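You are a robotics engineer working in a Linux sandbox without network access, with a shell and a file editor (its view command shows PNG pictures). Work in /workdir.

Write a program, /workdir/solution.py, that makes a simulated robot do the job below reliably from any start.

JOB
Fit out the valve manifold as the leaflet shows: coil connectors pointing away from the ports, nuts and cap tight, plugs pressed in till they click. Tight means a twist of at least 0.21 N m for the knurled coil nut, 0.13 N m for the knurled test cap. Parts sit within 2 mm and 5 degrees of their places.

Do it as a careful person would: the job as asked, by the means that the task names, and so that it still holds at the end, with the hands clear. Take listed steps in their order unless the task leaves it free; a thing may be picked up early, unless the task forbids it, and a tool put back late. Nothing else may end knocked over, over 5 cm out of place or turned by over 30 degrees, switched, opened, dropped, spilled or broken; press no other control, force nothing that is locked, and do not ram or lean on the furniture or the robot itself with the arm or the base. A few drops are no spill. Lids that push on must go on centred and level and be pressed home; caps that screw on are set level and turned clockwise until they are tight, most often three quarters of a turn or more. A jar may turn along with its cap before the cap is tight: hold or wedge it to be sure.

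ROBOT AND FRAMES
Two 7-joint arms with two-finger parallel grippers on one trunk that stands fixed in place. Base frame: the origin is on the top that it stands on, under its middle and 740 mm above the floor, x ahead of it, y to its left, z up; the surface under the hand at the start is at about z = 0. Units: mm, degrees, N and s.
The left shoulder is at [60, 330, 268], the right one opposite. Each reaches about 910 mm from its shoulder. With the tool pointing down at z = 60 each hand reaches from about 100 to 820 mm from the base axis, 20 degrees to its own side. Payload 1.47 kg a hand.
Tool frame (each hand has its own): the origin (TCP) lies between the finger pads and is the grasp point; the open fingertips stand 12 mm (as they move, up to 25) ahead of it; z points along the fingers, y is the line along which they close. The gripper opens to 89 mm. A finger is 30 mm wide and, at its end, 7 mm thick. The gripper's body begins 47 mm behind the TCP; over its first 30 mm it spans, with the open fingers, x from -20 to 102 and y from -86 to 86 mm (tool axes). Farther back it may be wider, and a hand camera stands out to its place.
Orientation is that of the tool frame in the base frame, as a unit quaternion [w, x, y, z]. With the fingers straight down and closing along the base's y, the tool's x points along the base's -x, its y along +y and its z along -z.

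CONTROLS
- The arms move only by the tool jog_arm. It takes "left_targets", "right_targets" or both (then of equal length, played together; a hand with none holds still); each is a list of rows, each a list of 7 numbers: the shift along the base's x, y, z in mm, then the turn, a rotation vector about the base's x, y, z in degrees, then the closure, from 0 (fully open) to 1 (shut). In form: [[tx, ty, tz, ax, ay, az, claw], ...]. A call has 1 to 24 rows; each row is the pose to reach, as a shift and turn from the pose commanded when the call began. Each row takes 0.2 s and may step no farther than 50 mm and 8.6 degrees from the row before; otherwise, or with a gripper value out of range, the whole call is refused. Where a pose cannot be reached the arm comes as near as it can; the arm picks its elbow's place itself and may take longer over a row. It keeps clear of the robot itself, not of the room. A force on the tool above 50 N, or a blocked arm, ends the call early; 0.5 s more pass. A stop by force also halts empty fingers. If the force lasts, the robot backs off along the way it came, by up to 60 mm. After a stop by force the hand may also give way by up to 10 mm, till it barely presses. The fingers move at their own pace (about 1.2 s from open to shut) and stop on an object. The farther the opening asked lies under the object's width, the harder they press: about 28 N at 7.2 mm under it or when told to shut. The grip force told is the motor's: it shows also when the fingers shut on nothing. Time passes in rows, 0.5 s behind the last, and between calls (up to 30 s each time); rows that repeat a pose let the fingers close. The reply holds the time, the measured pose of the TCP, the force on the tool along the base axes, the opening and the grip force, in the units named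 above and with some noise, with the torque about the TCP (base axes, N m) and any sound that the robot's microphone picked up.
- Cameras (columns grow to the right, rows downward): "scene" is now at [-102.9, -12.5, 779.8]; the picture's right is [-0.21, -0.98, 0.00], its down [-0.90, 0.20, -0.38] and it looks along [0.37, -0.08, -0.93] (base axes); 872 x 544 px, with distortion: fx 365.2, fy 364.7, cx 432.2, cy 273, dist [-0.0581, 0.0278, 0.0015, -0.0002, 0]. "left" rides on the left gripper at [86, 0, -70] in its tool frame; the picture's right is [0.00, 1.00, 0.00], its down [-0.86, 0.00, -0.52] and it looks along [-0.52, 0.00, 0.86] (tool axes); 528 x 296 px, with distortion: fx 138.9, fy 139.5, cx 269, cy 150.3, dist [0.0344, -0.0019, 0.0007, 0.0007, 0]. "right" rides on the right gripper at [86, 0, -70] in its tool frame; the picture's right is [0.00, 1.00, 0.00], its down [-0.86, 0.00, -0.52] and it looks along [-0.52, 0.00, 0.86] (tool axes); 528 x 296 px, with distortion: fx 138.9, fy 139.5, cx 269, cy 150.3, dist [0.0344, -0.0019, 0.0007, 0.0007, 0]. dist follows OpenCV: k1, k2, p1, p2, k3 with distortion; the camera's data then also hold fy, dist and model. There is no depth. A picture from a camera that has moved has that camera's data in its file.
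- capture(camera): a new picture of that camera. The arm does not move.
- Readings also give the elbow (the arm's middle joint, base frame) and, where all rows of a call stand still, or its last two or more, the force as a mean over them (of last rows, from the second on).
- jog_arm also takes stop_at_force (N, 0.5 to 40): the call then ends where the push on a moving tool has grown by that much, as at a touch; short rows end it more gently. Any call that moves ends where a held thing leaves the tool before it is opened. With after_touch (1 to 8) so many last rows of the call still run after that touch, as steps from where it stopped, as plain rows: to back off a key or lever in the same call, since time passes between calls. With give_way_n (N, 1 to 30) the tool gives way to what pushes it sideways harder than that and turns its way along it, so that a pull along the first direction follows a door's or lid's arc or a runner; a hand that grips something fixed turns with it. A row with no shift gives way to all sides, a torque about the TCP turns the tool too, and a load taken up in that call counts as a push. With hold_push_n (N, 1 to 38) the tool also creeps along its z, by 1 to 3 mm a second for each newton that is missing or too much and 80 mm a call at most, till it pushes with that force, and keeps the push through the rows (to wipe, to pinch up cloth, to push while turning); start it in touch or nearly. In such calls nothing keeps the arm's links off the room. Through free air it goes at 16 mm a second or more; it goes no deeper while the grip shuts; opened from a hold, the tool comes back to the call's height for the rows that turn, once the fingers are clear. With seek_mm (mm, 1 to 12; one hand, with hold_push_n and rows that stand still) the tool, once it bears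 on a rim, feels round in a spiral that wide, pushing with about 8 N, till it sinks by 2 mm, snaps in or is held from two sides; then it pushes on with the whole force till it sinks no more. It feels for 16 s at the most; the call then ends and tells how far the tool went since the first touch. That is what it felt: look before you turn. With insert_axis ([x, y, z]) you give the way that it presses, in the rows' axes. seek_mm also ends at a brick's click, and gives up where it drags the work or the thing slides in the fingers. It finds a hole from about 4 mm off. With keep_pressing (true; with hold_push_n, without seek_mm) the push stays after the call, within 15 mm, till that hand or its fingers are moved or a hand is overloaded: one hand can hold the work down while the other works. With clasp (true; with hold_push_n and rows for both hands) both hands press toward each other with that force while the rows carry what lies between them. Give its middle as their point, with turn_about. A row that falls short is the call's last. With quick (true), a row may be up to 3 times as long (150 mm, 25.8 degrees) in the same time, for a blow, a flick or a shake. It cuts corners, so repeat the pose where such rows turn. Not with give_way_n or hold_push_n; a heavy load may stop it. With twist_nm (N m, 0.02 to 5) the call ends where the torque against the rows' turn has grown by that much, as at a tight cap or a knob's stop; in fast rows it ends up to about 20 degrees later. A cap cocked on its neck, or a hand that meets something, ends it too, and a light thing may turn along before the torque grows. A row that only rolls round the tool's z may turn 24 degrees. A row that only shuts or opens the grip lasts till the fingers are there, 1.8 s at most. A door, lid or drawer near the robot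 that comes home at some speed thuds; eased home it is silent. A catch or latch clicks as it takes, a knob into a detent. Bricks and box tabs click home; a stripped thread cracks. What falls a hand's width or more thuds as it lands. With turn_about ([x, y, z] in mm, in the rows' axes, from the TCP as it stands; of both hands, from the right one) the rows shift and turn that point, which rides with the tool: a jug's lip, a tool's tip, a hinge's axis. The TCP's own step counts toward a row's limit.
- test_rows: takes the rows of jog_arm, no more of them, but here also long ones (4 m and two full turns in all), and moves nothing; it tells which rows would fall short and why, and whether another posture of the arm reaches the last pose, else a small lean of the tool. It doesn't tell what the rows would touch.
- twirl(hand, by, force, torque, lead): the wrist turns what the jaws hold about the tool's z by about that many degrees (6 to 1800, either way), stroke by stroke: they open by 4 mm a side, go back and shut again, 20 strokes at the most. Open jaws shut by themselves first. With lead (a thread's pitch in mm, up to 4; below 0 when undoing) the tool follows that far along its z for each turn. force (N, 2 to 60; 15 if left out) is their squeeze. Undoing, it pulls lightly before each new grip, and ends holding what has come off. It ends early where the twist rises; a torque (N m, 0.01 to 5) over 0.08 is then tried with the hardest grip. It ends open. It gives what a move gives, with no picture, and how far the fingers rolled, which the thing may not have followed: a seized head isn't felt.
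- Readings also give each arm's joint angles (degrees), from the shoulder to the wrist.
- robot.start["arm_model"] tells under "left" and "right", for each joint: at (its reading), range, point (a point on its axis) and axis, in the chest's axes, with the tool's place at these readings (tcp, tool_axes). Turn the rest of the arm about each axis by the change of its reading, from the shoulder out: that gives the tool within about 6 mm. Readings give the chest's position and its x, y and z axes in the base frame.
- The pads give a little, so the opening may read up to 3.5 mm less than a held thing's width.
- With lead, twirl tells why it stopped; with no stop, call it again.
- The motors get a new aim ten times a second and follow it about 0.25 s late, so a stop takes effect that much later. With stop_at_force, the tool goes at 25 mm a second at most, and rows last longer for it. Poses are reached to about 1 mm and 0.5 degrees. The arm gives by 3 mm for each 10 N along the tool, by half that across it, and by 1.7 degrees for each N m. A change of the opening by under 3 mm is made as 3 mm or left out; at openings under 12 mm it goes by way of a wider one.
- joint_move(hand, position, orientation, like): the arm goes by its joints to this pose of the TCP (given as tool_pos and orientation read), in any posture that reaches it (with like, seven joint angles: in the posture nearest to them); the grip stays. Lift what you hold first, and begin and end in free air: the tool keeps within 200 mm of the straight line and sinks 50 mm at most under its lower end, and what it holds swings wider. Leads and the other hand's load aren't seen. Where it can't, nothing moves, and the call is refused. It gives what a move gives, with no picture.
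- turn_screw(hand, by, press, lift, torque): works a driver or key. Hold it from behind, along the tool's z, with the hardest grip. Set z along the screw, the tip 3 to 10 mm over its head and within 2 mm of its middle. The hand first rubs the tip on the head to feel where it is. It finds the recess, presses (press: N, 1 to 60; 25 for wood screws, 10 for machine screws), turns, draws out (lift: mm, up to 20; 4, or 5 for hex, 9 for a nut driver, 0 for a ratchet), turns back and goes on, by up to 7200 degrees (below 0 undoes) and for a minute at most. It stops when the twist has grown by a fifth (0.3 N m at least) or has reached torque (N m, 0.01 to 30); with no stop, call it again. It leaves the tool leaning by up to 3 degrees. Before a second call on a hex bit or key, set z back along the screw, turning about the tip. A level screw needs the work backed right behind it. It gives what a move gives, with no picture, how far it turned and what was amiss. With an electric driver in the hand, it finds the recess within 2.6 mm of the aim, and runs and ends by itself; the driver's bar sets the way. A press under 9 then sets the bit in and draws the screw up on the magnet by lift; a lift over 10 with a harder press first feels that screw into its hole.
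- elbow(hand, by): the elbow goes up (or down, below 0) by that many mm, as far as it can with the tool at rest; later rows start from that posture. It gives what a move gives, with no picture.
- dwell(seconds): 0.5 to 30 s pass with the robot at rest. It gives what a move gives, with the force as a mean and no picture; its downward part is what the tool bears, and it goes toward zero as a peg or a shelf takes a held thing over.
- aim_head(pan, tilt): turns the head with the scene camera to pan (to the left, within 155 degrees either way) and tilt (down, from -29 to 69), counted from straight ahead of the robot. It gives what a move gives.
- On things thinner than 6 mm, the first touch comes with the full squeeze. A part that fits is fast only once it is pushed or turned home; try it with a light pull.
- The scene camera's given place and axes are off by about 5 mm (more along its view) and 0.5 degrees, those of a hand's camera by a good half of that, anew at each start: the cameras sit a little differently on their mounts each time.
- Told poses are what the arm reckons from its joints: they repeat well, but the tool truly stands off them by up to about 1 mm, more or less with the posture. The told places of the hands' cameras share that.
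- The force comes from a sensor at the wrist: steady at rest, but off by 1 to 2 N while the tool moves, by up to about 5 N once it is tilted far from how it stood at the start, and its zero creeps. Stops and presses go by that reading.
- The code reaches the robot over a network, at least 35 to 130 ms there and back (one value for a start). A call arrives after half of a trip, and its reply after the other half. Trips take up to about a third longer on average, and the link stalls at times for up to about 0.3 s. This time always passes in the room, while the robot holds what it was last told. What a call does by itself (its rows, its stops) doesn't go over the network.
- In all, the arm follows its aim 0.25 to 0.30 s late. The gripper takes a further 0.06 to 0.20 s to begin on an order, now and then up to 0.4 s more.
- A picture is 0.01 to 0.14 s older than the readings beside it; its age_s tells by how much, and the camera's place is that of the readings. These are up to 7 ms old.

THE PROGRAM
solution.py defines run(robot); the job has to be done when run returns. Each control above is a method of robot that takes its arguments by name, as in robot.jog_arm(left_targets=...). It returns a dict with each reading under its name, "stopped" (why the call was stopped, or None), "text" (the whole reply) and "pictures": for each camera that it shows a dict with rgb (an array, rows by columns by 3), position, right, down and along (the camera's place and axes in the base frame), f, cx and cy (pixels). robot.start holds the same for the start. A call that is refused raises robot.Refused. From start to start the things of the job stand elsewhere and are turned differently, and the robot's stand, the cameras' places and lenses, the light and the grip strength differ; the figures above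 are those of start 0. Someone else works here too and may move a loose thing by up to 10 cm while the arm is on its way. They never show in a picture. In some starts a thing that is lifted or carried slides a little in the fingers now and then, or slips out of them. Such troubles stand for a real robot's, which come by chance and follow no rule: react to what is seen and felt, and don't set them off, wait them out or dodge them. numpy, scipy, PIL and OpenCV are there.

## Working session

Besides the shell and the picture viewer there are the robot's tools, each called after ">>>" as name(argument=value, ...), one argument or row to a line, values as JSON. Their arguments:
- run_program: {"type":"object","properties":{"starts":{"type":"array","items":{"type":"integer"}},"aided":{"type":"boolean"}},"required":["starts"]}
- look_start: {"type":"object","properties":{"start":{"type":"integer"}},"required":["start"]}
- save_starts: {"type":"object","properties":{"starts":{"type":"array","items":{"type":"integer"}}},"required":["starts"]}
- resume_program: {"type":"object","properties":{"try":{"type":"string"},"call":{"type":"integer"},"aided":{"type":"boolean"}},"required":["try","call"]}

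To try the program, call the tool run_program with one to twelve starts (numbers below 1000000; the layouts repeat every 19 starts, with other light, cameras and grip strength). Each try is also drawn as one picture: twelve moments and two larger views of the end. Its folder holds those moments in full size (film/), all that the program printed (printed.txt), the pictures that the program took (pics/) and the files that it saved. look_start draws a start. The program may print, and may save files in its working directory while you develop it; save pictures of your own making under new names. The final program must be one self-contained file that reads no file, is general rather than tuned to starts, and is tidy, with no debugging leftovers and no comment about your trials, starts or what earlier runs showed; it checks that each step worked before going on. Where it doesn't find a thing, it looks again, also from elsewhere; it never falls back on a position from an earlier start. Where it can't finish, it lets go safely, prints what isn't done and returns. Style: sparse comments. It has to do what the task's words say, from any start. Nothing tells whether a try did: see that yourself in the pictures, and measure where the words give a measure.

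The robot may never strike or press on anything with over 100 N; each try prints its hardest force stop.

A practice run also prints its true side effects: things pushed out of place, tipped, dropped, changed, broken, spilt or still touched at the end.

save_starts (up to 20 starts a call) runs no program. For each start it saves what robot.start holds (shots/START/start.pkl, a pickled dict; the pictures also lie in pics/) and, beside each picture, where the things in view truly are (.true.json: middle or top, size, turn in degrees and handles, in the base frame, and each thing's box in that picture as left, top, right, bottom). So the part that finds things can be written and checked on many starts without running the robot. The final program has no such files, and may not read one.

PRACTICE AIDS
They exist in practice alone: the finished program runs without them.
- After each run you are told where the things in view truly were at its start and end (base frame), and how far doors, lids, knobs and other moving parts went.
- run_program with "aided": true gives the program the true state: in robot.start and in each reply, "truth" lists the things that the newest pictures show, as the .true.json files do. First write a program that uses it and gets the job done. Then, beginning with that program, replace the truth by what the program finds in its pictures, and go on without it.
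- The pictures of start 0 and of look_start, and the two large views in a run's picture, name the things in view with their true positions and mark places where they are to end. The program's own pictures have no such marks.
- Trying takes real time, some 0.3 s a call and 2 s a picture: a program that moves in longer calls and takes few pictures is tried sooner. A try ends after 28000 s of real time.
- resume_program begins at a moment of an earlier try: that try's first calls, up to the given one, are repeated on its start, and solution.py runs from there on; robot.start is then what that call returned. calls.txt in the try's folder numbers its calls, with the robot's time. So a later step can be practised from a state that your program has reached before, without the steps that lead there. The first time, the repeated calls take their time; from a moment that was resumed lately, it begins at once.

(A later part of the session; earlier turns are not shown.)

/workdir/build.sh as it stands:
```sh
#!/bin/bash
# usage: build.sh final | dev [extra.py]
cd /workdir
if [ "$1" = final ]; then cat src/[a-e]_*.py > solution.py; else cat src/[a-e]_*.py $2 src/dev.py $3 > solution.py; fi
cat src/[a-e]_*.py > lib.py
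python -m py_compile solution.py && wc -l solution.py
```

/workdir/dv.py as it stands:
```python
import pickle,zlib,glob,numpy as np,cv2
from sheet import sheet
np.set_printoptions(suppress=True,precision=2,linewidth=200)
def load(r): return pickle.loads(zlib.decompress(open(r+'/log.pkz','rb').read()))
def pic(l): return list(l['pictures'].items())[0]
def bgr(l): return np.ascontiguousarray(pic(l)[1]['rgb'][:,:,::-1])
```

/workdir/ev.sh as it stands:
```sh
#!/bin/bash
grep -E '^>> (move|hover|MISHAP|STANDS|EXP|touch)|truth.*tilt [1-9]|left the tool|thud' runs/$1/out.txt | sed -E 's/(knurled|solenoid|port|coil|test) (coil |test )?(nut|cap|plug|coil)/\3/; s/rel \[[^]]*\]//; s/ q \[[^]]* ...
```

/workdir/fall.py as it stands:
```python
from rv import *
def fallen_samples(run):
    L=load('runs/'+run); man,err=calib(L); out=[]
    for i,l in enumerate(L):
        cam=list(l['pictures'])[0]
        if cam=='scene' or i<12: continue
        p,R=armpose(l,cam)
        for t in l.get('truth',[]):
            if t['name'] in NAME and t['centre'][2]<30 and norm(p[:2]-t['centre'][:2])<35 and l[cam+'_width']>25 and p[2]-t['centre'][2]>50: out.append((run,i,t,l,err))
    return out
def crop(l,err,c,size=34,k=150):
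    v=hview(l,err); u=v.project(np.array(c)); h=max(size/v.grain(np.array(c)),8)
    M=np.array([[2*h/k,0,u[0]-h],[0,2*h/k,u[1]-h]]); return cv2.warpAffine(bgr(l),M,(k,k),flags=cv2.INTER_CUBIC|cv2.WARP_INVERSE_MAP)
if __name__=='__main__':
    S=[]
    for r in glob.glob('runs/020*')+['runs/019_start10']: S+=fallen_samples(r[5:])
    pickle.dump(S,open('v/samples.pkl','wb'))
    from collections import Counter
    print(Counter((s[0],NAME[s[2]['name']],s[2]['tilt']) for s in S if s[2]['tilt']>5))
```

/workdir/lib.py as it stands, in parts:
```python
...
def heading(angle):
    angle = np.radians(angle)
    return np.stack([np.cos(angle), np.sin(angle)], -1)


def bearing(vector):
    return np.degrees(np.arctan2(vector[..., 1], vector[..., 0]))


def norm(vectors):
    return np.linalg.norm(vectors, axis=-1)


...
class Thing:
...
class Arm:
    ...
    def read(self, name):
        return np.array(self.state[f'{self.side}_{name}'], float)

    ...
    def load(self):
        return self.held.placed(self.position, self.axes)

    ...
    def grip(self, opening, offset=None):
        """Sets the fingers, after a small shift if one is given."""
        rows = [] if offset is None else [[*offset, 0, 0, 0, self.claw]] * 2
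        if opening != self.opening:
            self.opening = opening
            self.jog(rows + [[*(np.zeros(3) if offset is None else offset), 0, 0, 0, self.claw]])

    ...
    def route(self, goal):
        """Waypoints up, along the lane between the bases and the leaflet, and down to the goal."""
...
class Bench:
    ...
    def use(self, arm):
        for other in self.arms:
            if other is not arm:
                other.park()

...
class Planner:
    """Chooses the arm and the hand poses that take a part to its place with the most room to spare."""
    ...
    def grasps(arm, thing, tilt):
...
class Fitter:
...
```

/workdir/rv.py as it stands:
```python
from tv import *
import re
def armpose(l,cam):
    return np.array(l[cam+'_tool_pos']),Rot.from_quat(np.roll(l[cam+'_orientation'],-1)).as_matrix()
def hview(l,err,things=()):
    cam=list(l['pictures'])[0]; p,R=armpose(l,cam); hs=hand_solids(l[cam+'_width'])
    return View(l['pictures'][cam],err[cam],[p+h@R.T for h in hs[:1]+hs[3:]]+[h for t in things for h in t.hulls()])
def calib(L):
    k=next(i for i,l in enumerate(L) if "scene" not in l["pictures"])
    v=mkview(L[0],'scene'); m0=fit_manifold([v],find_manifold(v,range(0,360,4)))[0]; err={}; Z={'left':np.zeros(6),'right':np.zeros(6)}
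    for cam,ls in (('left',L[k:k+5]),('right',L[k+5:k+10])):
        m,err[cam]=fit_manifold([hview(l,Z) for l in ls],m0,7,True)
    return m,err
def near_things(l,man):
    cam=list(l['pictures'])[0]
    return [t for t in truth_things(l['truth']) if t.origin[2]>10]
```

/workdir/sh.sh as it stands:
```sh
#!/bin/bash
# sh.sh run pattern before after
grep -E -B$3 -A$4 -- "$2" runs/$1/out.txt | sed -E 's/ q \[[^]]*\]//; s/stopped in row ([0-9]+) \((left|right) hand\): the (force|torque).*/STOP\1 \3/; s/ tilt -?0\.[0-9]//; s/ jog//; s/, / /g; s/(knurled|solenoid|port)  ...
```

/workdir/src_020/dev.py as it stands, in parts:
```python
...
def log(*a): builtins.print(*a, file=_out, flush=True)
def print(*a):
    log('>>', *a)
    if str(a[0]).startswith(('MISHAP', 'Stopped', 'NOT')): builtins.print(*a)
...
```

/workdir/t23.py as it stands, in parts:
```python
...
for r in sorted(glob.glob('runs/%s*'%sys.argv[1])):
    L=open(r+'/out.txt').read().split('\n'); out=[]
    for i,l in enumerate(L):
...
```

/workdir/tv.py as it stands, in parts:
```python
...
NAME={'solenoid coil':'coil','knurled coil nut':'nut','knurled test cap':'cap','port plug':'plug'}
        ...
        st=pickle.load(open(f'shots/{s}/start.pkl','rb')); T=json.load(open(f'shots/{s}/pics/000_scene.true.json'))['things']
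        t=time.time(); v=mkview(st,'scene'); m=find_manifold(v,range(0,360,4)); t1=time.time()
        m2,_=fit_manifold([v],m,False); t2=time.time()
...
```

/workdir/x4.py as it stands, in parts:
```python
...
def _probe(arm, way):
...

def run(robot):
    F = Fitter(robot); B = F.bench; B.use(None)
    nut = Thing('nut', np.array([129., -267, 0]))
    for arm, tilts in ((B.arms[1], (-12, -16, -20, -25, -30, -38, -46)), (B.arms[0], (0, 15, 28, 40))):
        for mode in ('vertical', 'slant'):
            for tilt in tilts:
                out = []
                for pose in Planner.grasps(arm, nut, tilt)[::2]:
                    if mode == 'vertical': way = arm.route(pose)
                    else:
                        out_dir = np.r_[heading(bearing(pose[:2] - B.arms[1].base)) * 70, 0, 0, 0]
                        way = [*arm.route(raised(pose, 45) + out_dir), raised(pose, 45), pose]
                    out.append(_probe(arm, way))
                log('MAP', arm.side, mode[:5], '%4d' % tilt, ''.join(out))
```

```bash
cd /workdir && cat > t27.py <<'E'
from fall import *
r=sys.argv[1]; want=sys.argv[2]; lo,hi=map(float,sys.argv[3:5])
S=[s for s in fallen_samples(r) if NAME[s[2]['name']]==want and lo<=s[2]['tilt']<=hi]
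ims=[]
for run,i,t,l,err in S[:int(sys.argv[5]) if len(sys.argv)>5 else 16]:
    im=crop(l,err,t['centre'],44 if want=='coil' else 24,200); cam=list(l['pictures'])[0]
    cv2.putText(im,'%d z%d t%d'%(i,armpose(l,cam)[0][2],t['tilt']),(2,12),0,.45,(0,0,255),1); ims.append(im)
while len(ims)%6: ims.append(np.zeros_like(ims[0]))
cv2.imwrite('v/a.png',np.vstack([np.hstack(ims[i:i+6]) for i in range(0,len(ims),6)]))
E
python t27.py 022_start18 coil 80 190 24
```

```text
(no output)
```

View /workdir/v/a.png

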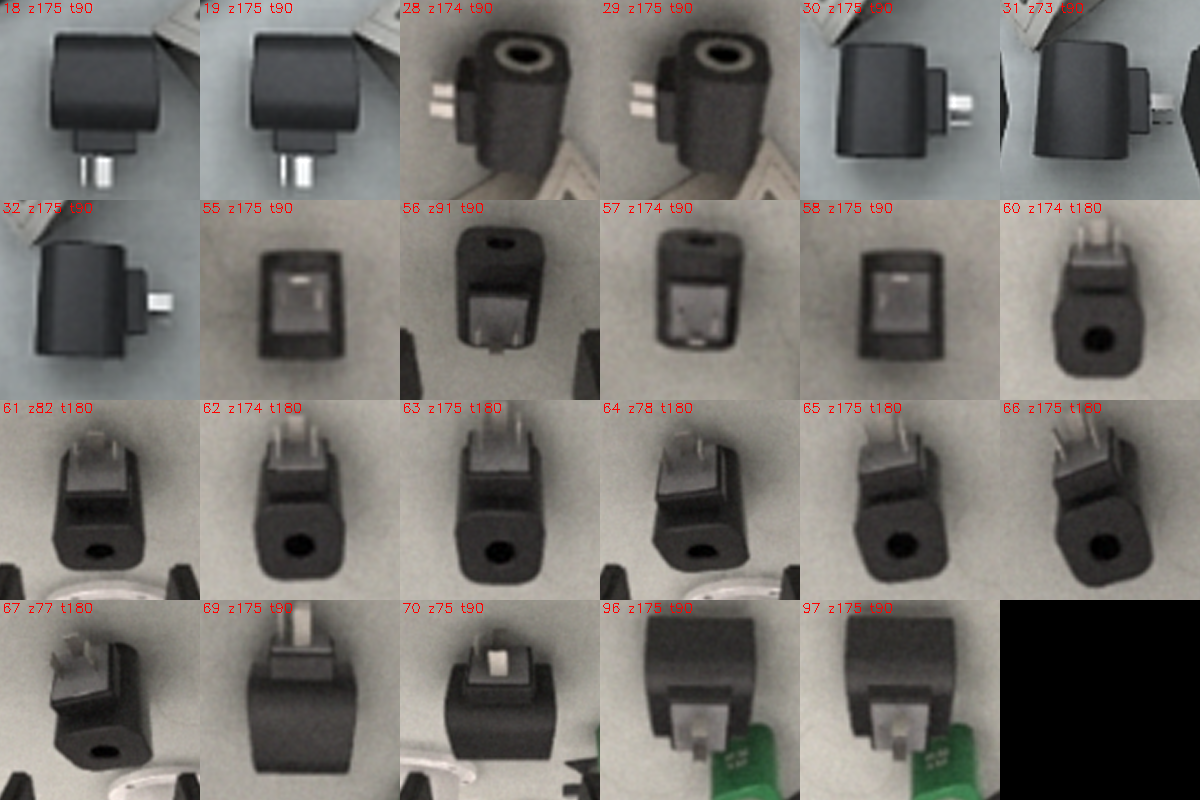

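```bash
cd /workdir && ./ev.sh 022_start6 130 | head -70
```

```text
move coil grey left 2.58 [10.5 487.2 50.3 266.9 -30 ] [388.1 -0 50.3 225.2 -30 ] 0 False 
hover coil grey 0.79 [17.8 489.4 22 ] up=[0 0 1.] yaw -168 [-0.6 0.1 0 ]
EXP slip row 5
#43 jog l t92 [92.9, 487.5, 174.6] yaw -16.7 tilt -29.6 F [-0.6, -1.1, 1.5] Mz 0.07 w 46.8 thud 
MISHAP the part slipped out of the fingers
move coil grey left 0.82 [143.5 658.3 46.1 319.7 0 ] [241 360.8 89.1 170.5 0 ] 0 True 
hover coil grey 0.82 [143.2 659 22 ] up=[0 0 1.] yaw -145 [-0.3 0.7 0 ]
EXP slip row 4
#57 jog l t120 [283.6, 660, 174.7] yaw 14.8 tilt -0.1 F [-0.2, -0.1, 0] Mz 0 w 46.8 thud 
MISHAP the part slipped out of the fingers
move coil grey left 2.78 [58.5 487.6 50.3 263.9 -30 ] [388.1 -0 50.3 225.2 -30 ] 0 False 
hover coil grey 0.80 [67.1 487.2 22 ] up=[0 0 1.] yaw -188 [0.5 0.3 0 ]
EXP slip row 9
#70 jog l t152 [220, 488.2, 175.2] yaw -53.2 tilt -29.9 F [-1.6, -1.5, 1.6] Mz 0.18 w 46.8 thud 
MISHAP the part slipped out of the fingers
move coil grey left 0.59 [222.9 498.7 46.1 225.9 0 ] [241 360.8 89.1 170.5 0 ] 0 True 
hover coil grey 0.78 [223.2 498.7 22 ] up=[0 0 1.] yaw -266 [0.3 -0 0 ]
touch [-0.6 0.7 24.3]
move coil green left 0.56 [245.7 608.9 46.1 175 0 ] [241.4 299.2 89.1 190 0 ] 0 True 
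hover coil green 0.81 [245.4 608.9 22 ] up=[0 0 1.] yaw 54 [-0.2 -0 0 ]
EXP slip row 11
#99 jog l t208 [280.9, 298.6, 174.8] yaw -178.1 tilt 0.2 F [0.1, -0.2, -0.1] Mz 0.02 w 46.8 thud 
MISHAP the part slipped out of the fingers
 truth coil [371, 250, 22] yaw 84 tilt 180 [0, 44]
move coil green left 4.11 [361.1 250.6 38.1 188.4 0 ] [380 -0 38.1 180 0 ] 0 False up=[-0 0 -1.] yaw -186
 truth coil [371, 250, 22] yaw 84 tilt 180 [0, 44]
hover coil green 0.67 [359.8 249.9 22 ] up=[-0 0 -1.] yaw -186 [-1.2 -0.7 0 ]
 truth coil [388, -8, 22] yaw 44 tilt 180 [0, 44]
move coil green right 0.08 [377.2 2.7 35.9 264.9 -30 ] [373.3 -132.2 27.5 209 60 ] 0 False up=[-0 0 -1.] yaw -49
 truth coil [388, -8, 22] yaw 44 tilt 180 [0, 44]
hover coil green 0.73 [382.9 -2.8 22 ] up=[-0 0 -1.] yaw -42 [0.4 0.6 0 ]
 truth coil [379, -119, 29] yaw -29 tilt 90 [0, 57]
move coil green right 0 [367.7 -142.5 28.9 216.8 52 ] [388.3 -114.6 34.7 180 -38 ] 0 False up=[1 0 0.] yaw 68
 truth coil [379, -119, 29] yaw -29 tilt 90 [0, 57]
MISHAP the part is not where it was seen
 truth coil [379, -119, 29] yaw -29 tilt 90 [0, 57]
move coil green right 0 [379.1 -112.8 32.9 207.7 -30 ] [373.3 -132.2 30 209 60 ] 0 False up=[1 0 0.] yaw -118
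 truth coil [379, -119, 29] yaw -29 tilt 90 [0, 57]
MISHAP the part is not where it was seen
 truth coil [379, -119, 29] yaw -29 tilt 90 [0, 57]
move coil green right 0 [380.8 -111.4 31.6 209.7 -38 ] [370.8 -38.7 31.9 180 52 ] 0 False up=[1 0 0.] yaw -116
 truth coil [379, -119, 29] yaw -29 tilt 90 [0, 57]
MISHAP the part lies otherwise than it seemed
 truth coil [379, -119, 29] yaw -29 tilt 90 [0, 57]
move coil green right 0 [380.8 -111.6 31.6 209.6 -38 ] [370.8 -38.7 31.9 180 52 ] 0 False up=[1 0 0.] yaw -116
 truth coil [379, -119, 29] yaw -29 tilt 90 [0, 57]
MISHAP the part lies otherwise than it seemed
 truth coil [379, -119, 29] yaw -29 tilt 90 [0, 57]
move coil green right 0 [371.4 -138.5 28.5 217.1 52 ] [307.6 -144.3 31.1 180 -38 ] 0 False up=[0 -1 0.] yaw -111
 truth coil [379, -119, 29] yaw -29 tilt 90 [0, 57]
MISHAP the part is not where it was seen
 truth coil [379, -119, 29] yaw -29 tilt 90 [0, 57]
move coil green right 0 [367.3 -141.3 28.9 216.3 52 ] [307.9 -144.1 34.7 180 -38 ] 0 False up=[1 0 0.] yaw 68
 truth coil [379, -119, 29] yaw -29 tilt 90 [0, 57]
MISHAP the part is not where it was seen
 truth coil [379, -119, 29] yaw -29 tilt 90 [0, 57]
move coil green right 0 [381.9 -112.5 31.6 208.7 -38 ] [369 -156.2 31.9 180 52 ] 0 False up=[1 0 0.] yaw -117
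 truth coil [379, -119, 29] yaw -29 tilt 90 [0, 57]
MISHAP the part lies otherwise than it seemed
 truth coil [379, -119, 29] yaw -29 tilt 90 [0, 57]
move coil green right 0 [378.2 -119 31.6 208.1 -38 ] [370.8 -38.7 31.9 180 52 ] 0 False up=[1 0 0.] yaw -118
 truth coil [379, -119, 29] yaw -29 tilt 90 [0, 57]
MISHAP the part lies otherwise than it seemed
 truth coil [379, -119, 29] yaw -29 tilt 90 [0, 57]
MISHAP the part is not where it was seen
 truth coil [379, -119, 29] yaw -29 tilt 90 [0, 57]
move coil green right 0.05 [359 -116.7 28.5 139 52 ] [307.1 -113.8 31.1 180 -38 ] 0 False up=[0 -1 0.] yaw -186
 truth coil [379, -119, 29] yaw -29 tilt 90 [0, 57]
MISHAP the part lies otherwise than it seemed
 truth coil [379, -119, 29] yaw -29 tilt 90 [0, 57]
```

```bash
cd /workdir && ./ev.sh 022_start8 130 | grep -v '^touch' | sed -n '14,80p'
```

```text
move nut grey right 0.28 [323.1 -267.7 27.8 236 0 ] [291.2 -99 114.8 320 0 ] 280 True 
hover nut grey 0.81 [323.3 -268.1 8 ] up=[0 0 1.] yaw 0 [0.2 -0.5 0 ]
 truth nut [292, -99, 130] yaw -115 tilt 1 [121, 138]
move nut grey left 4.31 [425.9 -152.6 30.7 76.3 0 ] [380 90 30.7 152 0 ] 0 False up=[-1 0 0.] yaw 23
MISHAP the part lies otherwise than it seemed
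move nut grey left 0.58 [428.1 -148.5 27.8 54 0 ] [290.8 -160.4 114.8 320 0 ] 280 True 
hover nut grey 0.81 [428.8 -147.9 8 ] up=[0 0 1.] yaw 0 [0.7 0.6 0 ]
move cap yellow left 1.07 [433.4 -12.8 28 40 0 ] [231.5 -99 79.3 306 0 ] 112 True 
hover cap yellow 0.76 [433.8 -12.7 9.5] up=[0 0 1.] yaw 0 [0.4 0 0 ]
move plug red left 0.24 [370.9 -73.1 37.5 208 0 ] [231.2 -24.7 63.5 208 0 ] 0 True 
hover plug red 0.80 [372.1 -73.5 11.5] up=[0 0 1.] yaw 0 [1.2 -0.4 0 ]
move plug blue right 0.64 [476 -417.3 37.5 68 0 ] [231.7 -60.5 63.5 124 0 ] 0 True 
hover plug blue 0.84 [475.7 -417.8 11.5] up=[0 0 1.] yaw 0 [-0.3 -0.5 0 ]
EXP slip row 7
#343 jog r t839 [380.6, -333.7, 175.1] yaw 80.8 tilt 0.3 F [0, -0.2, 0.1] Mz 0 w 23.7 thud 
MISHAP the part slipped out of the fingers
 truth plug [350, -283, 12] yaw 11 tilt 180 [0, 23]
move plug blue right 0.4 [349.4 -283 37.5 124 0 ] [231.7 -60.5 63.5 124 0 ] 0 True 
 truth plug [350, -283, 12] yaw 11 tilt 180 [0, 23]
hover plug blue 0.76 [349 -281.3 11.5] up=[0 0 1.] yaw 0 [-0.4 1.6 0 ]
MISHAP the fingers did not close on the part
 truth plug [351, -282, 12] yaw 11 tilt 180 [0, 23]
move plug blue right 0.4 [351.2 -281.4 37.5 124 0 ] [231.7 -60.5 63.5 124 0 ] 0 True 
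 truth plug [351, -282, 12] yaw 11 tilt 180 [0, 23]
hover plug blue 0.77 [350.6 -279.9 11.5] up=[0 0 1.] yaw 0 [-0.6 1.5 0 ]
MISHAP the fingers did not close on the part
 truth plug [352, -282, 12] yaw 10 tilt 180 [0, 23]
move plug blue right 0.4 [351.8 -281.2 37.5 124 0 ] [231.7 -60.5 63.5 124 0 ] 0 True 
 truth plug [352, -282, 12] yaw 10 tilt 180 [0, 23]
hover plug blue 0.77 [350.9 -279.6 11.5] up=[0 0 1.] yaw 0 [-0.9 1.6 0 ]
MISHAP the fingers did not close on the part
 truth plug [352, -281, 12] yaw 10 tilt 180 [0, 23]
move plug blue right 0.4 [352.4 -281 37.5 124 0 ] [231.7 -60.5 63.5 124 0 ] 0 True 
 truth plug [352, -281, 12] yaw 10 tilt 180 [0, 23]
hover plug blue 0.76 [351.6 -279.4 11.5] up=[0 0 1.] yaw 0 [-0.8 1.6 0 ]
MISHAP the fingers did not close on the part
 truth plug [353, -281, 12] yaw 10 tilt 180 [0, 23]
move plug blue right 0.4 [352.9 -280.6 37.5 124 0 ] [231.7 -60.5 63.5 124 0 ] 0 True 
 truth plug [353, -281, 12] yaw 10 tilt 180 [0, 23]
hover plug blue 0.76 [352.3 -279.3 11.5] up=[0 0 1.] yaw 0 [-0.6 1.3 0 ]
MISHAP the fingers did not close on the part
 truth plug [353, -281, 12] yaw 10 tilt 180 [0, 23]
move plug blue right 0.36 [352.3 -289.8 29.4 262.2 53 ] [225.2 103.6 30.8 180 -22 ] 0 False up=[-0 0 -1.] yaw 0
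 truth plug [353, -281, 12] yaw 10 tilt 180 [0, 23]
hover plug blue 0.79 [353.7 -280.3 11.5] up=[-0 0 -1.] yaw 0 [1.4 -1 0 ]
EXP slip row 3
#423 jog r t1048 [354, -291.3, 174.7] yaw -90.3 tilt 40.5 F [-0.4, -0.5, 0.2] Mz -0.05 w 31.2 thud 
MISHAP the part slipped out of the fingers
MISHAP no plug was found that a hand can take
 truth plug [329, -207, 15] yaw 19 tilt 180 [3, 26]
move plug blue right 4.24 [326.1 -214.7 30.9 110.2 -25 ] [339.2 -301.4 31 236.3 -25 ] 0 False up=[-0.9 0 -0.3] yaw -226
 truth plug [329, -207, 15] yaw 19 tilt 180 [3, 26]
MISHAP the part is not where it was seen
 truth plug [329, -207, 15] yaw 19 tilt 180 [3, 26]
MISHAP no plug was found that a hand can take
```

```bash
cd /workdir && ./sh.sh 022_start8 'fingers did not close' 2 0 150 | grep -v '^--' | grep ' w ' | cut -c1-110 | sed -n '2~2p'; python t27.py 022_start8 plug 170 190 12; mv v/a.png v/b.png; python t27.py 022_start6 coil 80 190 18; python -c "
import cv2,numpy as np
cv2.imwrite('v/a.png',np.vstack([cv2.imread('v/b.png'),cv2.imread('v/a.png')]))"
```

```text
#359 r t876 [350.0 -281.0 38.9] yaw 132.8 F [-0.75 -0.25 2.6] Mz 0.01 w 19.6    
#372 r t910 [351.6 -280.3 38.9] yaw 133.2 F [-0.43 -0.33 2.29] Mz 0.0 w 19.6    
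#385 r t946 [351.5 -279.4 38.3] yaw 133.5 F [-0.86 -0.22 2.73] Mz -0.01 w 19.6    
#398 r t981 [352.3 -279.4 38.9] yaw 133.8 F [-0.91 -0.2 2.77] Mz 0.0 w 19.6    
#411 r t1016 [352.1 -279.1 36.8] yaw 133.3 F [-0.32 0.16 0.47] Mz 0.0 w 22.4    
```

View /workdir/v/a.png

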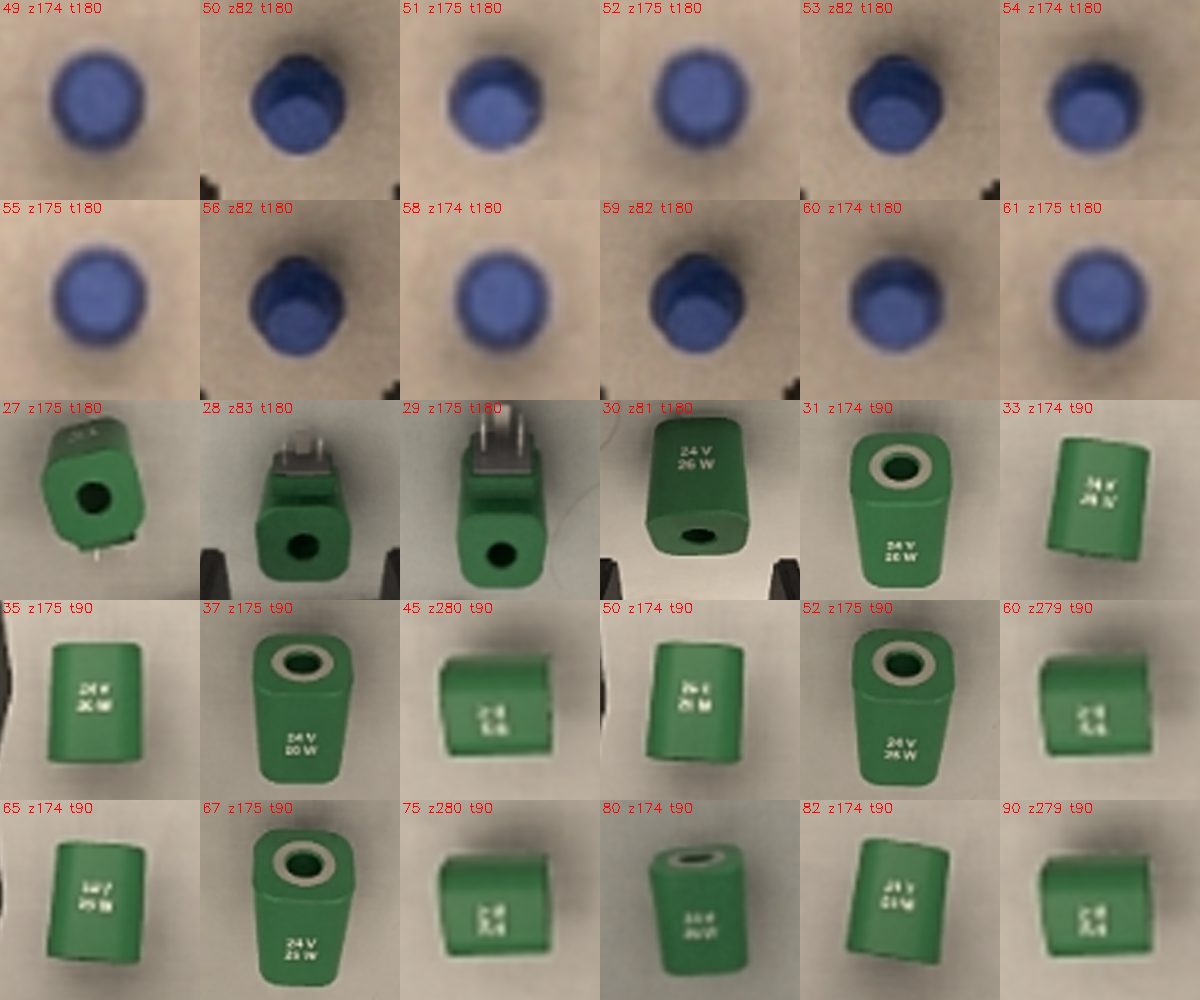

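```bash
cd /workdir && cat tv.py | head -40; cat > t28.py <<'E'
from rv import *
# where parts came to rest after leaving the fingers
for r in sorted(glob.glob('runs/02*')+glob.glob('runs/019*')):
    txt=open(r+'/out.txt').read().split('\n')
    if not any('slipped out' in t for t in txt): continue
    L=load(r); man=next(t for t in L[0]['truth'] if 'manifold' in t['name'] and 'leaf' not in t['name'])
    n=0; kind=None; exp=False
    for t in txt:
        if t.startswith('#'): n=int(t.split()[0][1:])
        if t.startswith('>> move'): kind=t.split()[2]; exp=False; pick=np.array(re.findall(r'-?[\d.]+',t.split('[')[1])[:2],float)
        if 'EXP slip' in t: exp=True
        if t.startswith('>> MISHAP the part slipped'):
            before={}
            for l in L:
                if l['n']<n:
                    for q in l.get('truth',[]):
                        if q['name'] in NAME: before[tuple(q['centre'])]=1
            new=[q for l in L if l['n']>n for q in l.get('truth',[]) if NAME.get(q['name'])==kind and all(norm(np.subtract(q['centre'],b))>2.5 for b in before if b[2]<33) and q['centre'][2]<60]
            if new:
                q=new[0]; d=np.abs(np.array(q['centre'][:2])-man['centre'][:2])-[70,115]
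                print(r[5:],'inj' if exp else 'NAT',kind,np.array(q['centre']).astype(int),'tilt',int(q['tilt']),'matgap %d'%d.max(),'from pick %d'%norm(q['centre'][:2]-pick))
            else: print(r[5:],'inj' if exp else 'NAT',kind,'?')
E
python t28.py
```

```text
from dv import *
import lib,json,sys,time
from lib import *
from scipy.spatial.transform import Rotation as Rot
NAME={'solenoid coil':'coil','knurled coil nut':'nut','knurled test cap':'cap','port plug':'plug'}
def truth_things(T):
    out=[]
    for t in T:
        if t['name'] in NAME:
            k=NAME[t['name']]; o=np.array([*t['centre'][:2],t['foot_top_z'][0]]); ax=spin(t['yaw']+90)
            if k=='coil': o=o-9.5*ax[:,0]
            out.append(Thing(k,o,ax))
    return out
def robot_screens():
    return [cylinder(78,0,12,60,y).vertices() for y in(330,-330)]+[cylinder(52,z,z+100,60,y).vertices() for y in(330,-330) for z in (0,100,200)]+[cylinder(52,0,50).vertices(),Solid(5,0,30,22,0,0,330).vertices()]
def mkview(l,cam,man=None,err=np.zeros(6)):
    sc=robot_screens()+(man.hulls() if man else [])
    if cam!='scene':
        R=Rot.from_quat(np.roll(l[cam+'_orientation'],-1)).as_matrix(); p=np.array(l[cam+'_tool_pos'])
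        hs=hand_solids(l[cam+'_width']); sc+=[p+h@R.T for h in hs[:1]+hs[3:]]
    return View(l['pictures'][cam],err,sc)
def draw(v,things,k=2,box=None):
    im=np.ascontiguousarray(v.picture['rgb'][:,:,::-1]).copy(); im[v.blocked>0]=im[v.blocked>0]*np.array([1,.8,.8])
    im=cv2.resize(im,None,fx=k,fy=k,interpolation=cv2.INTER_CUBIC)
    for t in things:
        for u in v.project(outline(v,t)[0]): cv2.circle(im,tuple(np.round(u*k+(k-1)/2).astype(int).tolist()),0,(0,0,255),-1)
        u=v.project(t.centre)*k; cv2.putText(im,'%s%s%.2f'%(t.colour[:4],t.kind[:2],t.score),(int(u[0])+12,int(u[1])),0,.4,(255,0,0))
    return im
def compare(F,T,tag,v):
    s=[]
    for t in T:
        f=min(F,key=lambda f:norm(f.origin-t.origin),default=None)
        if f is None or norm(f.origin-t.origin)>22: s.append('MISS %s(%d,%d)%s'%(t.kind,*t.origin[:2],'' if v.open_at(v.project(t.centre)) else 'hid'))
        else: s.append('%s%s%s:%.2f'%('' if f.kind==t.kind else 'WRONG',f.colour[:4],f.kind[:2],f.score)+('/%d'%wrap(f.yaw-t.yaw) if t.kind=='coil' else ''))
    for f in F:
        if all(norm(f.origin-t.origin)>22 for t in T): s.append('FALSE %s %s(%d,%d):%.2f'%(f.colour,f.kind,*f.origin[:2],f.score))
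    print(tag,' '.join(s))
if __name__=='__main__':
    for s in range(19):
        st=pickle.load(open(f'shots/{s}/start.pkl','rb')); T=json.load(open(f'shots/{s}/pics/000_scene.true.json'))['things']Traceback (most recent call last):
  File "/workdir/t28.py", line 6, in <module>
    L=load(r); man=next(t for t in L[0]['truth'] if 'manifold' in t['name'] and 'leaf' not in t['name'])
                   ~~~~^^^^^^^^^^^^^^^^^^^^^^^^^^^^^^^^^^^^^^^^^^^^^^^^^^^^^^^^^^^^^^^^^^^^^^^^^^^^^^^^^
StopIteration
```

```bash
cd /workdir && python - <<'E'
from rv import *
L=load('runs/022_start8'); print([ (t['name'],t['centre']) for t in L[0]['truth']]); print(L[0]['truth'][0])
E
```

```text
[('solenoid coil', [225.0, -311.0, 22.0]), ('solenoid coil', [249.0, 299.0, 22.0]), ('solenoid coil', [376.0, 76.0, 22.0]), ('knurled coil nut', [309.0, -474.0, 8.0]), ('knurled coil nut', [323.0, -269.0, 8.0]), ('knurled coil nut', [429.0, -149.0, 8.0]), ('knurled test cap', [434.0, -13.0, 10.0]), ('port plug', [372.0, -74.0, 12.0]), ('port plug', [476.0, -418.0, 12.0]), ('port plug', [403.0, -214.0, 12.0]), ('port plug', [423.0, -80.0, 12.0]), ('insulating tape', [600.0, -650.0, 10.0]), ('box of nitrile gloves', [620.0, 430.0, 33.0])]
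{'name': 'solenoid coil', 'centre': [225.0, -311.0, 22.0], 'size': [38.0, 57.0, 44.0], 'yaw': 49.0, 'tilt': 0, 'foot_top_z': [0.0, 44.0]}
```

```bash
cd /workdir && sed -i "s/man=next(t for t in L\[0\]\['truth'\].*/man={'centre':find_manifold(mkview(L[0],'scene'),[0]).origin}/" t28.py && python t28.py
```

```text
019_start10 NAT coil [464 329  19] tilt 90 matgap 264 from pick 39
020_start10 NAT nut [ 354 -191    8] tilt 0 matgap 26 from pick 172
020_start10 NAT nut [259 146   8] tilt 0 matgap 81 from pick 49
020_start10 NAT cap [253 137  11] tilt 90 matgap 72 from pick 35
020_start10 NAT cap [394 125  10] tilt 180 matgap 60 from pick 137
020_start14 NAT coil [239 219  22] tilt 0 matgap 61 from pick 16
020_start15 NAT nut [494 -28   8] tilt 180 matgap 156 from pick 406
020_start15 NAT nut [335   1   8] tilt 0 matgap 36 from pick 57
022_start0 NAT coil [639 201  29] tilt 90 matgap 304 from pick 287
022_start11 inj cap [358 189  10] tilt 180 matgap 23 from pick 46
022_start11 inj cap [ 41 542  11] tilt 90 matgap 372 from pick 465
022_start13 inj coil [420 379  22] tilt 0 matgap 87 from pick 27
022_start13 inj plug [233 324  38] tilt 0 matgap -33 from pick 323
022_start18 inj coil [ 470 -112   19] tilt 90 matgap 147 from pick 159
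022_start18 inj coil [ 48 117  29] tilt 90 matgap 144 from pick 42
022_start18 inj coil [235 428  18] tilt 90 matgap 163 from pick 18
022_start18 inj coil [288 376  29] tilt 90 matgap 111 from pick 74
022_start4 inj cap [397 204  11] tilt 90 matgap 57 from pick 238
022_start6 inj coil [ 57 489  22] tilt 0 matgap 93 from pick 46
022_start6 inj coil [ 58 820  19] tilt 90 matgap 410 from pick 182
022_start6 inj coil [223 509  22] tilt 0 matgap 99 from pick 165
022_start6 inj coil [371 250  22] tilt 180 matgap 81 from pick 380
022_start8 inj nut [ 310 -455    8] tilt 0 matgap 235 from pick 17
022_start8 inj plug [233 -26  38] tilt 0 matgap -36 from pick 460
022_start8 inj plug [233 -26  38] tilt 0 matgap -36 from pick 289
```

```bash
cd /workdir && python - <<'E'
s=open('x4.py').read()
s=s[:s.index('def run(robot):')]+'''def run(robot):
    F = Fitter(robot); B = F.bench; B.use(None); arm = B.arms[1]; arm.grip(44)
    out_dir = heading(bearing(np.array([129., -267]) - arm.base))
    for tilt in (-12, -20, -30, -38, -46, -55):
        for k in (9, 10, 11, 12):
            out = []
            for shift in (-4, 0, 4, 8, 12):
                nut = Thing('nut', np.r_[np.array([129., -267]) + shift * out_dir, 0])
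                pose = Planner.grasps(arm, nut, tilt)[k]
                out.append(_probe(arm, arm.route(pose)))
            log('MAP', '%4d' % tilt, int(pose[3]), ''.join(out))
'''
open('x4.py','w').write(s)
E
./build.sh dev x4.py; grep -E 'test r' runs/022_start14/out.txt | grep -v 'every row' | head -8 | cut -c1-330
```

```text
1475 solution.py
#265 test r right: row 23, 24 (row 23: meet the robot's body; short by 6.0; another posture of the arm reaches the last pose)
#268 test r right: row 22, 23, 24 (row 22: meet the robot's body; short by 5.0; another posture of the arm reaches the last pose)
#269 test r right: row 22, 23, 24 (row 22: meet the robot's body; short by 3.0; another posture of the arm reaches the last pose)
#270 test r right: row 21, 22, 23, 24 (row 21: meet the robot's body; short by 33.0 mm and 1.0 degrees; no clear posture reaches the last pose from here)
#272 test r right: row 23, 24 (row 23: meet the robot's body; short by 42.0; another posture of the arm reaches the last pose)
#274 test r right: row 22, 23, 24 (row 22: meet the robot's body; short by 7.0; another posture of the arm reaches the last pose)
#277 test r right: row 21, 22, 23, 24 (row 21: meet the robot's body; short by 36.0 mm and 2.0 degrees; no clear posture reaches the last pose from here)
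#292 test r right: row 23, 24 (row 23: meet the robot's body; short by 34.0; another posture of the arm reaches the last pose)
```

>>> run_program(
  starts=[14],
  aided=true,
)

```text
start 14: the program ran to its end; ended at 27 s after 125 calls; force stops 0; side effects: none; picture: runs/023_start14/film.png
truly, at the start (base frame, mm): solenoid coil middle [397.0, 162.0, 22.0], turned -22.0 degrees; solenoid coil middle [217.0, 223.0, 22.0], turned 115.0 degrees; solenoid coil middle [102.0, -13.0, 22.0], turned 175.0 degrees; knurled coil nut middle [129.0, -267.0, 8.0], turned 177.0 degrees; knurled coil nut middle [380.0, -14.0, 8.0], turned 10.0 degrees; knurled coil nut middle [83.0, -154.0, 8.0], turned 29.0 degrees; knurled test cap middle [331.0, 218.0, 10.0], turned 100.0 degrees; port plug middle [241.0, -200.0, 12.0], turned -8.0 degrees; port plug middle [365.0, -82.0, 12.0], turned 94.0 degrees; port plug middle [172.0, -158.0, 12.0], turned 29.0 degrees; port plug middle [218.0, -108.0, 12.0], turned 49.0 degrees; leaflet middle [588.0, 91.0, 133.0], turned -87.0 degrees; valve manifold middle [265.0, 50.0, 50.0], turned -90.0 degrees
truly, at the end (base frame, mm): solenoid coil middle [397.0, 162.0, 22.0], turned -22.0 degrees; solenoid coil middle [217.0, 223.0, 22.0], turned 115.0 degrees; solenoid coil middle [102.0, -13.0, 22.0], turned 175.0 degrees; knurled coil nut middle [129.0, -267.0, 8.0], turned 177.0 degrees; knurled coil nut middle [380.0, -14.0, 8.0], turned 10.0 degrees; knurled coil nut middle [83.0, -154.0, 8.0], turned 29.0 degrees; knurled test cap middle [331.0, 218.0, 10.0], turned 100.0 degrees; port plug middle [241.0, -200.0, 12.0], turned -8.0 degrees; port plug middle [365.0, -82.0, 12.0], turned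 94.0 degrees; port plug middle [172.0, -158.0, 12.0], turned 29.0 degrees; port plug middle [218.0, -108.0, 12.0], turned 49.0 degrees; box of nitrile gloves middle [620.0, 580.0, 33.0], turned -84.0 degrees; insulating tape middle [600.0, -500.0, 10.0], turned -90.0 degrees
```

```bash
cd /workdir && grep MAP runs/023_start14/out.txt; grep -E '^#(25[0-9]|26[0-9]) |>> (move|hover)' runs/022_start14/out.txt | tail -24 | cut -c1-210
```

```text
MAP  -12 166  5b  6 L   4b 19 L   4b 17 L   4b 10 L   2b  6PL  
MAP  -12 180  5b  5 L   4b 18 L   4b 15 L   4b  9 L   2b  6PL  
MAP  -12 193  4b 18 L   4b 13 L   4b  9 L   2b 20 L   2b  9PL  
MAP  -12 207  4b 18 L   4b 13 L   4b  7 L   2b 24 L   2b 12PL  
MAP  -20 166  4b 10 L   2b  7 L   2b  6PL   2b  5PL      ok    
MAP  -20 180  2b  7PL   2b  6PL      ok        ok        ok    
MAP  -20 193  2b  6PL   2b  5PL      ok        ok        ok    
MAP  -20 206  3b 25 L   2b  7PL   2b  6PL      ok        ok    
MAP  -30 167  2b  7 L   2b  5PL   2b  3PL   1b 34PL      ok    
MAP  -30 180  2b  3PL   1b 37PL      ok        ok        ok    
MAP  -30 192  2b  3PL   1b 36PL      ok        ok        ok    
MAP  -30 205  2b  6 L   2b  5PL   1b 37PL      ok        ok    
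MAP  -38 167  2b  5 L   1b 37PL   1b 34PL      ok        ok    
MAP  -38 180  1b 36PL   1b 33PL      ok        ok        ok    
MAP  -38 192  1b 34PL   1b 31PL      ok        ok        ok    
MAP  -38 205  2b  5 L   1b 37PL   1b 34PL      ok        ok    
MAP  -46 167  2b  3 L   1b 34PL   1b 30PL      ok        ok    
MAP  -46 180  1b 32PL      ok        ok        ok        ok    
MAP  -46 192  1b 32PL      ok        ok        ok        ok    
MAP  -46 205  1b 38PL   1b 35PL   1b 30PL      ok        ok    
MAP  -55 167  1b 36 L   1b 30PL   1b 26PL      ok        ok    
MAP  -55 180  1b 27PL      ok        ok        ok        ok    
MAP  -55 192  1b 26PL      ok        ok        ok        ok    
MAP  -55 204  1b 35PL   1b 29PL      ok        ok        ok    
>> move nut grey right 1.37 [  84.1 -149.3   30.3  166.3  -12. ] [ 343.3 -179.2   30.3  166.1  -12. ] 0.0 False 
>> hover nut grey 0.84 [  82.6 -153.1    8. ] up=[0. 0. 1.] yaw 0 [-0.3 -0.6  0. ]
>> move nut grey right 0.28 [ 339.1 -179.1   27.8  236.     0. ] [290.6  50.7 114.8 320.    0. ] 280.0 True 
>> hover nut grey 0.81 [ 339.2 -179.5    8. ] up=[0. 0. 1.] yaw 0 [ 0.1 -0.5  0. ]
#250 jog r t609 [291.0, 49.8, 115.5] yaw 98.6 tilt 0.1 F [0.4, -3.1, 0.6] Mz 0.01 w 28.0 q [40, 5, 19, 132, -2, 44, 142] {'twist_nm': 0.08}   
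#251 jog r t613 [290.8, 50.6, 116.7] yaw 18.6 tilt -0.0 F [-0.5, -0.6, 1.0] Mz 0.01 w 34.0 q [25, 6, 34, 132, -4, 44, -137]    
#252 jog r t615 [290.4, 50.0, 116.0] yaw 18.6 tilt -0.0 F [-0.74, 0.93, 0.57] Mz 0.01 w 27.6 q [24, 5, 34, 132, -4, 44, -137]    
#253 jog r t619 [291.2, 49.8, 114.8] yaw 98.8 tilt 0.0 F [0.6, 1.2, -1.3] Mz 0.01 w 27.6 q [38, 5, 20, 132, -2, 44, 142] {'twist_nm': 0.08}   
#254 jog r t624 [291.0, 50.3, 115.7] yaw 18.6 tilt -0.0 F [-0.6, -0.3, 0.8] Mz 0.01 w 34.8 q [24, 6, 35, 132, -4, 44, -137]    
#255 jog r t626 [290.9, 50.2, 116.9] yaw 18.6 tilt -0.0 F [-0.59, -0.18, 0.98] Mz 0.03 w 28.0 q [24, 5, 35, 132, -4, 44, -137]    
#256 jog r t632 [291.0, 50.1, 115.7] yaw 98.8 tilt 0.0 F [0.7, 0.8, -1.6] Mz -0.01 w 28.0 q [38, 5, 21, 132, -3, 44, 142] {'twist_nm': 0.08}   
#257 jog r t636 [290.7, 50.0, 116.9] yaw 18.8 tilt -0.0 F [-0.1, -0.4, 0.4] Mz 0.02 w 34.0 q [24, 5, 35, 132, -4, 44, -137]    
#258 jog r t638 [290.7, 50.3, 115.8] yaw 18.8 tilt -0.0 F [-0.16, -0.11, 0.59] Mz 0.0 w 27.2 q [24, 6, 35, 132, -4, 44, -137]    
#259 jog r t639 [291.9, 50.0, 115.9] yaw -13.3 tilt 0.0 F [0.9, -1.6, 0.9] Mz -0.12 w 27.6 q [25, 5, 33, 132, -4, 44, -105] {'twist_nm': 0.08}  stopped in row 4 (right hand): the torque grew by the amount asked
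#260 jog r t641 [290.4, 50.6, 116.0] yaw 19.0 tilt 0.0 F [0.1, -0.4, 0.9] Mz 0.02 w 34.8 q [24, 6, 36, 132, -5, 44, -136]    
#261 jog r t643 [291.1, 50.3, 115.9] yaw 18.9 tilt 0.0 F [-0.46, 0.56, 1.0] Mz 0.05 w 28.0 q [24, 6, 35, 132, -5, 44, -137]    
#262 jog r t646 [291.2, 50.3, 115.8] yaw -1.9 tilt 0.1 F [-0.8, -1.6, 1.7] Mz -0.06 w 27.6 q [25, 6, 34, 132, -4, 44, -116] {'twist_nm': 0.295}  stopped in row 10 (right hand): the torque grew by the amount ask
#263 jog r t648 [291.2, 50.3, 115.8] yaw -1.9 tilt 0.1 F [-0.33, -0.95, 0.75] Mz 0.02 w 34.8 q [25, 6, 34, 132, -4, 44, -116]    
#264 jog r t649 [291.3, 50.2, 175.2] yaw -1.9 tilt 0.1 F [-0.5, -0.9, 1.01] Mz 0.02 w 34.8 q [24, -1, 34, 127, 1, 54, -120]    
#265 test r right: row 23, 24 (row 23: meet the robot's body; short by 6.0; another posture of the arm reaches the last pose)
#266 jog r t660 [319.7, -295.5, 212.3] yaw -112.4 tilt 0.2 F [0.1, -0.6, 0.7] Mz 0.02 w 34.8 q [-7, -44, 13, 155, 10, 68, -69]    
#267 jog r t664 [319.8, -639.9, 249.4] yaw 130.1 tilt -0.1 F [-0.4, -0.5, 0.4] Mz 0.01 w 34.8 q [-54, -13, 3, 127, 1, 66, -1]    
#268 test r right: row 22, 23, 24 (row 22: meet the robot's body; short by 5.0; another posture of the arm reaches the last pose)
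#269 test r right: row 22, 23, 24 (row 22: meet the robot's body; short by 3.0; another posture of the arm reaches the last pose)
```

```bash
cd /workdir && grep -n 'lies otherwise' runs/022_start4/out.txt | head -3; n=$(grep -n 'lies otherwise' runs/022_start4/out.txt | sed -n 2p | cut -d: -f1); sed -n "$((n-9)),$((n+16))p" runs/022_start4/out.txt | sed -E 's/ q \[[^]]*\]//' | cut -c1-190
```

```text
439:>> MISHAP the part lies otherwise than it seemed
452:>> MISHAP the part lies otherwise than it seemed
465:>> MISHAP the part lies otherwise than it seemed
   loose yellpl(78,-35)0.39 redpl(403,49)0.76 yellpl(87,-115)0.69 yellca~(219,-58)0.75 bluepl(74,102)0.79
#332 jog r t787 [213.8, -47.1, 175.3] yaw -64.1 tilt -30.1 F [0.2, 0.4, -0.9] Mz -0.02 w 37.6    
#333 capture right pic 57
   truth knurled test cap [218.0, -59.0, 11.0] rel [   4.2  -11.9 -164.3] yaw -157.0 tilt 90 [-4.0, 27.0]
   loose yellpl(78,-35)0.39 bluepl(74,102)0.79 yellca(219,-59)0.78 redpl(403,49)0.77 yellpl(87,-113)0.75
>> move cap yellow right 0.54 [219.9 -59.6  28.  166.    0. ] [233.5 151.3  79.3 166.    0. ] 112.0 True 
#334 jog r t796 [218.9, -60.3, 72.7] yaw -134.4 tilt -0.3 F [0.2, 0.3, -0.6] Mz 0.01 w 37.6    
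#335 capture right pic 58
   truth knurled test cap [218.0, -59.0, 11.0] rel [ -0.9   1.3 -61.7] yaw -157.0 tilt 90 [-4.0, 27.0]
>> MISHAP the part lies otherwise than it seemed
#336 jog r t799 [219.9, -59.8, 175.1] yaw -134.4 tilt -0.1 F [-0.11, -0.15, -0.55] Mz 0.01 w 37.6    
#337 capture right pic 59
   truth knurled test cap [218.0, -59.0, 11.0] rel [  -1.9    0.8 -164.1] yaw -157.0 tilt 90 [-4.0, 27.0]
   loose yellpl(78,-35)0.39 redpl(403,49)0.77 yellpl(87,-113)0.75 yellca~(219,-58)0.75 bluepl(74,102)0.78
#338 jog r t807 [213.0, -47.5, 175.0] yaw -64.2 tilt -29.8 F [0.4, 0.4, -0.8] Mz -0.03 w 37.6    
#339 capture right pic 60
   truth knurled test cap [218.0, -59.0, 11.0] rel [   5.   -11.5 -164. ] yaw -157.0 tilt 90 [-4.0, 27.0]
   loose yellpl(78,-35)0.39 bluepl(74,102)0.78 yellca(219,-58)0.78 redpl(403,49)0.77 yellpl(87,-113)0.74
>> move cap yellow right 0.54 [219.4 -58.4  28.  166.    0. ] [233.5 151.3  79.3 166.    0. ] 112.0 True 
#340 jog r t816 [219.5, -57.8, 72.4] yaw -134.1 tilt -0.3 F [0.3, 0.0, -0.6] Mz 0.02 w 37.6    
#341 capture right pic 61
   truth knurled test cap [218.0, -59.0, 11.0] rel [ -1.5  -1.2 -61.4] yaw -157.0 tilt 90 [-4.0, 27.0]
>> MISHAP the part lies otherwise than it seemed
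#342 jog r t818 [219.9, -58.4, 175.4] yaw -134.2 tilt -0.2 F [0.14, -0.22, -0.68] Mz 0.01 w 37.6    
#343 capture right pic 62
   truth knurled test cap [218.0, -59.0, 11.0] rel [  -1.9   -0.6 -164.4] yaw -157.0 tilt 90 [-4.0, 27.0]
```

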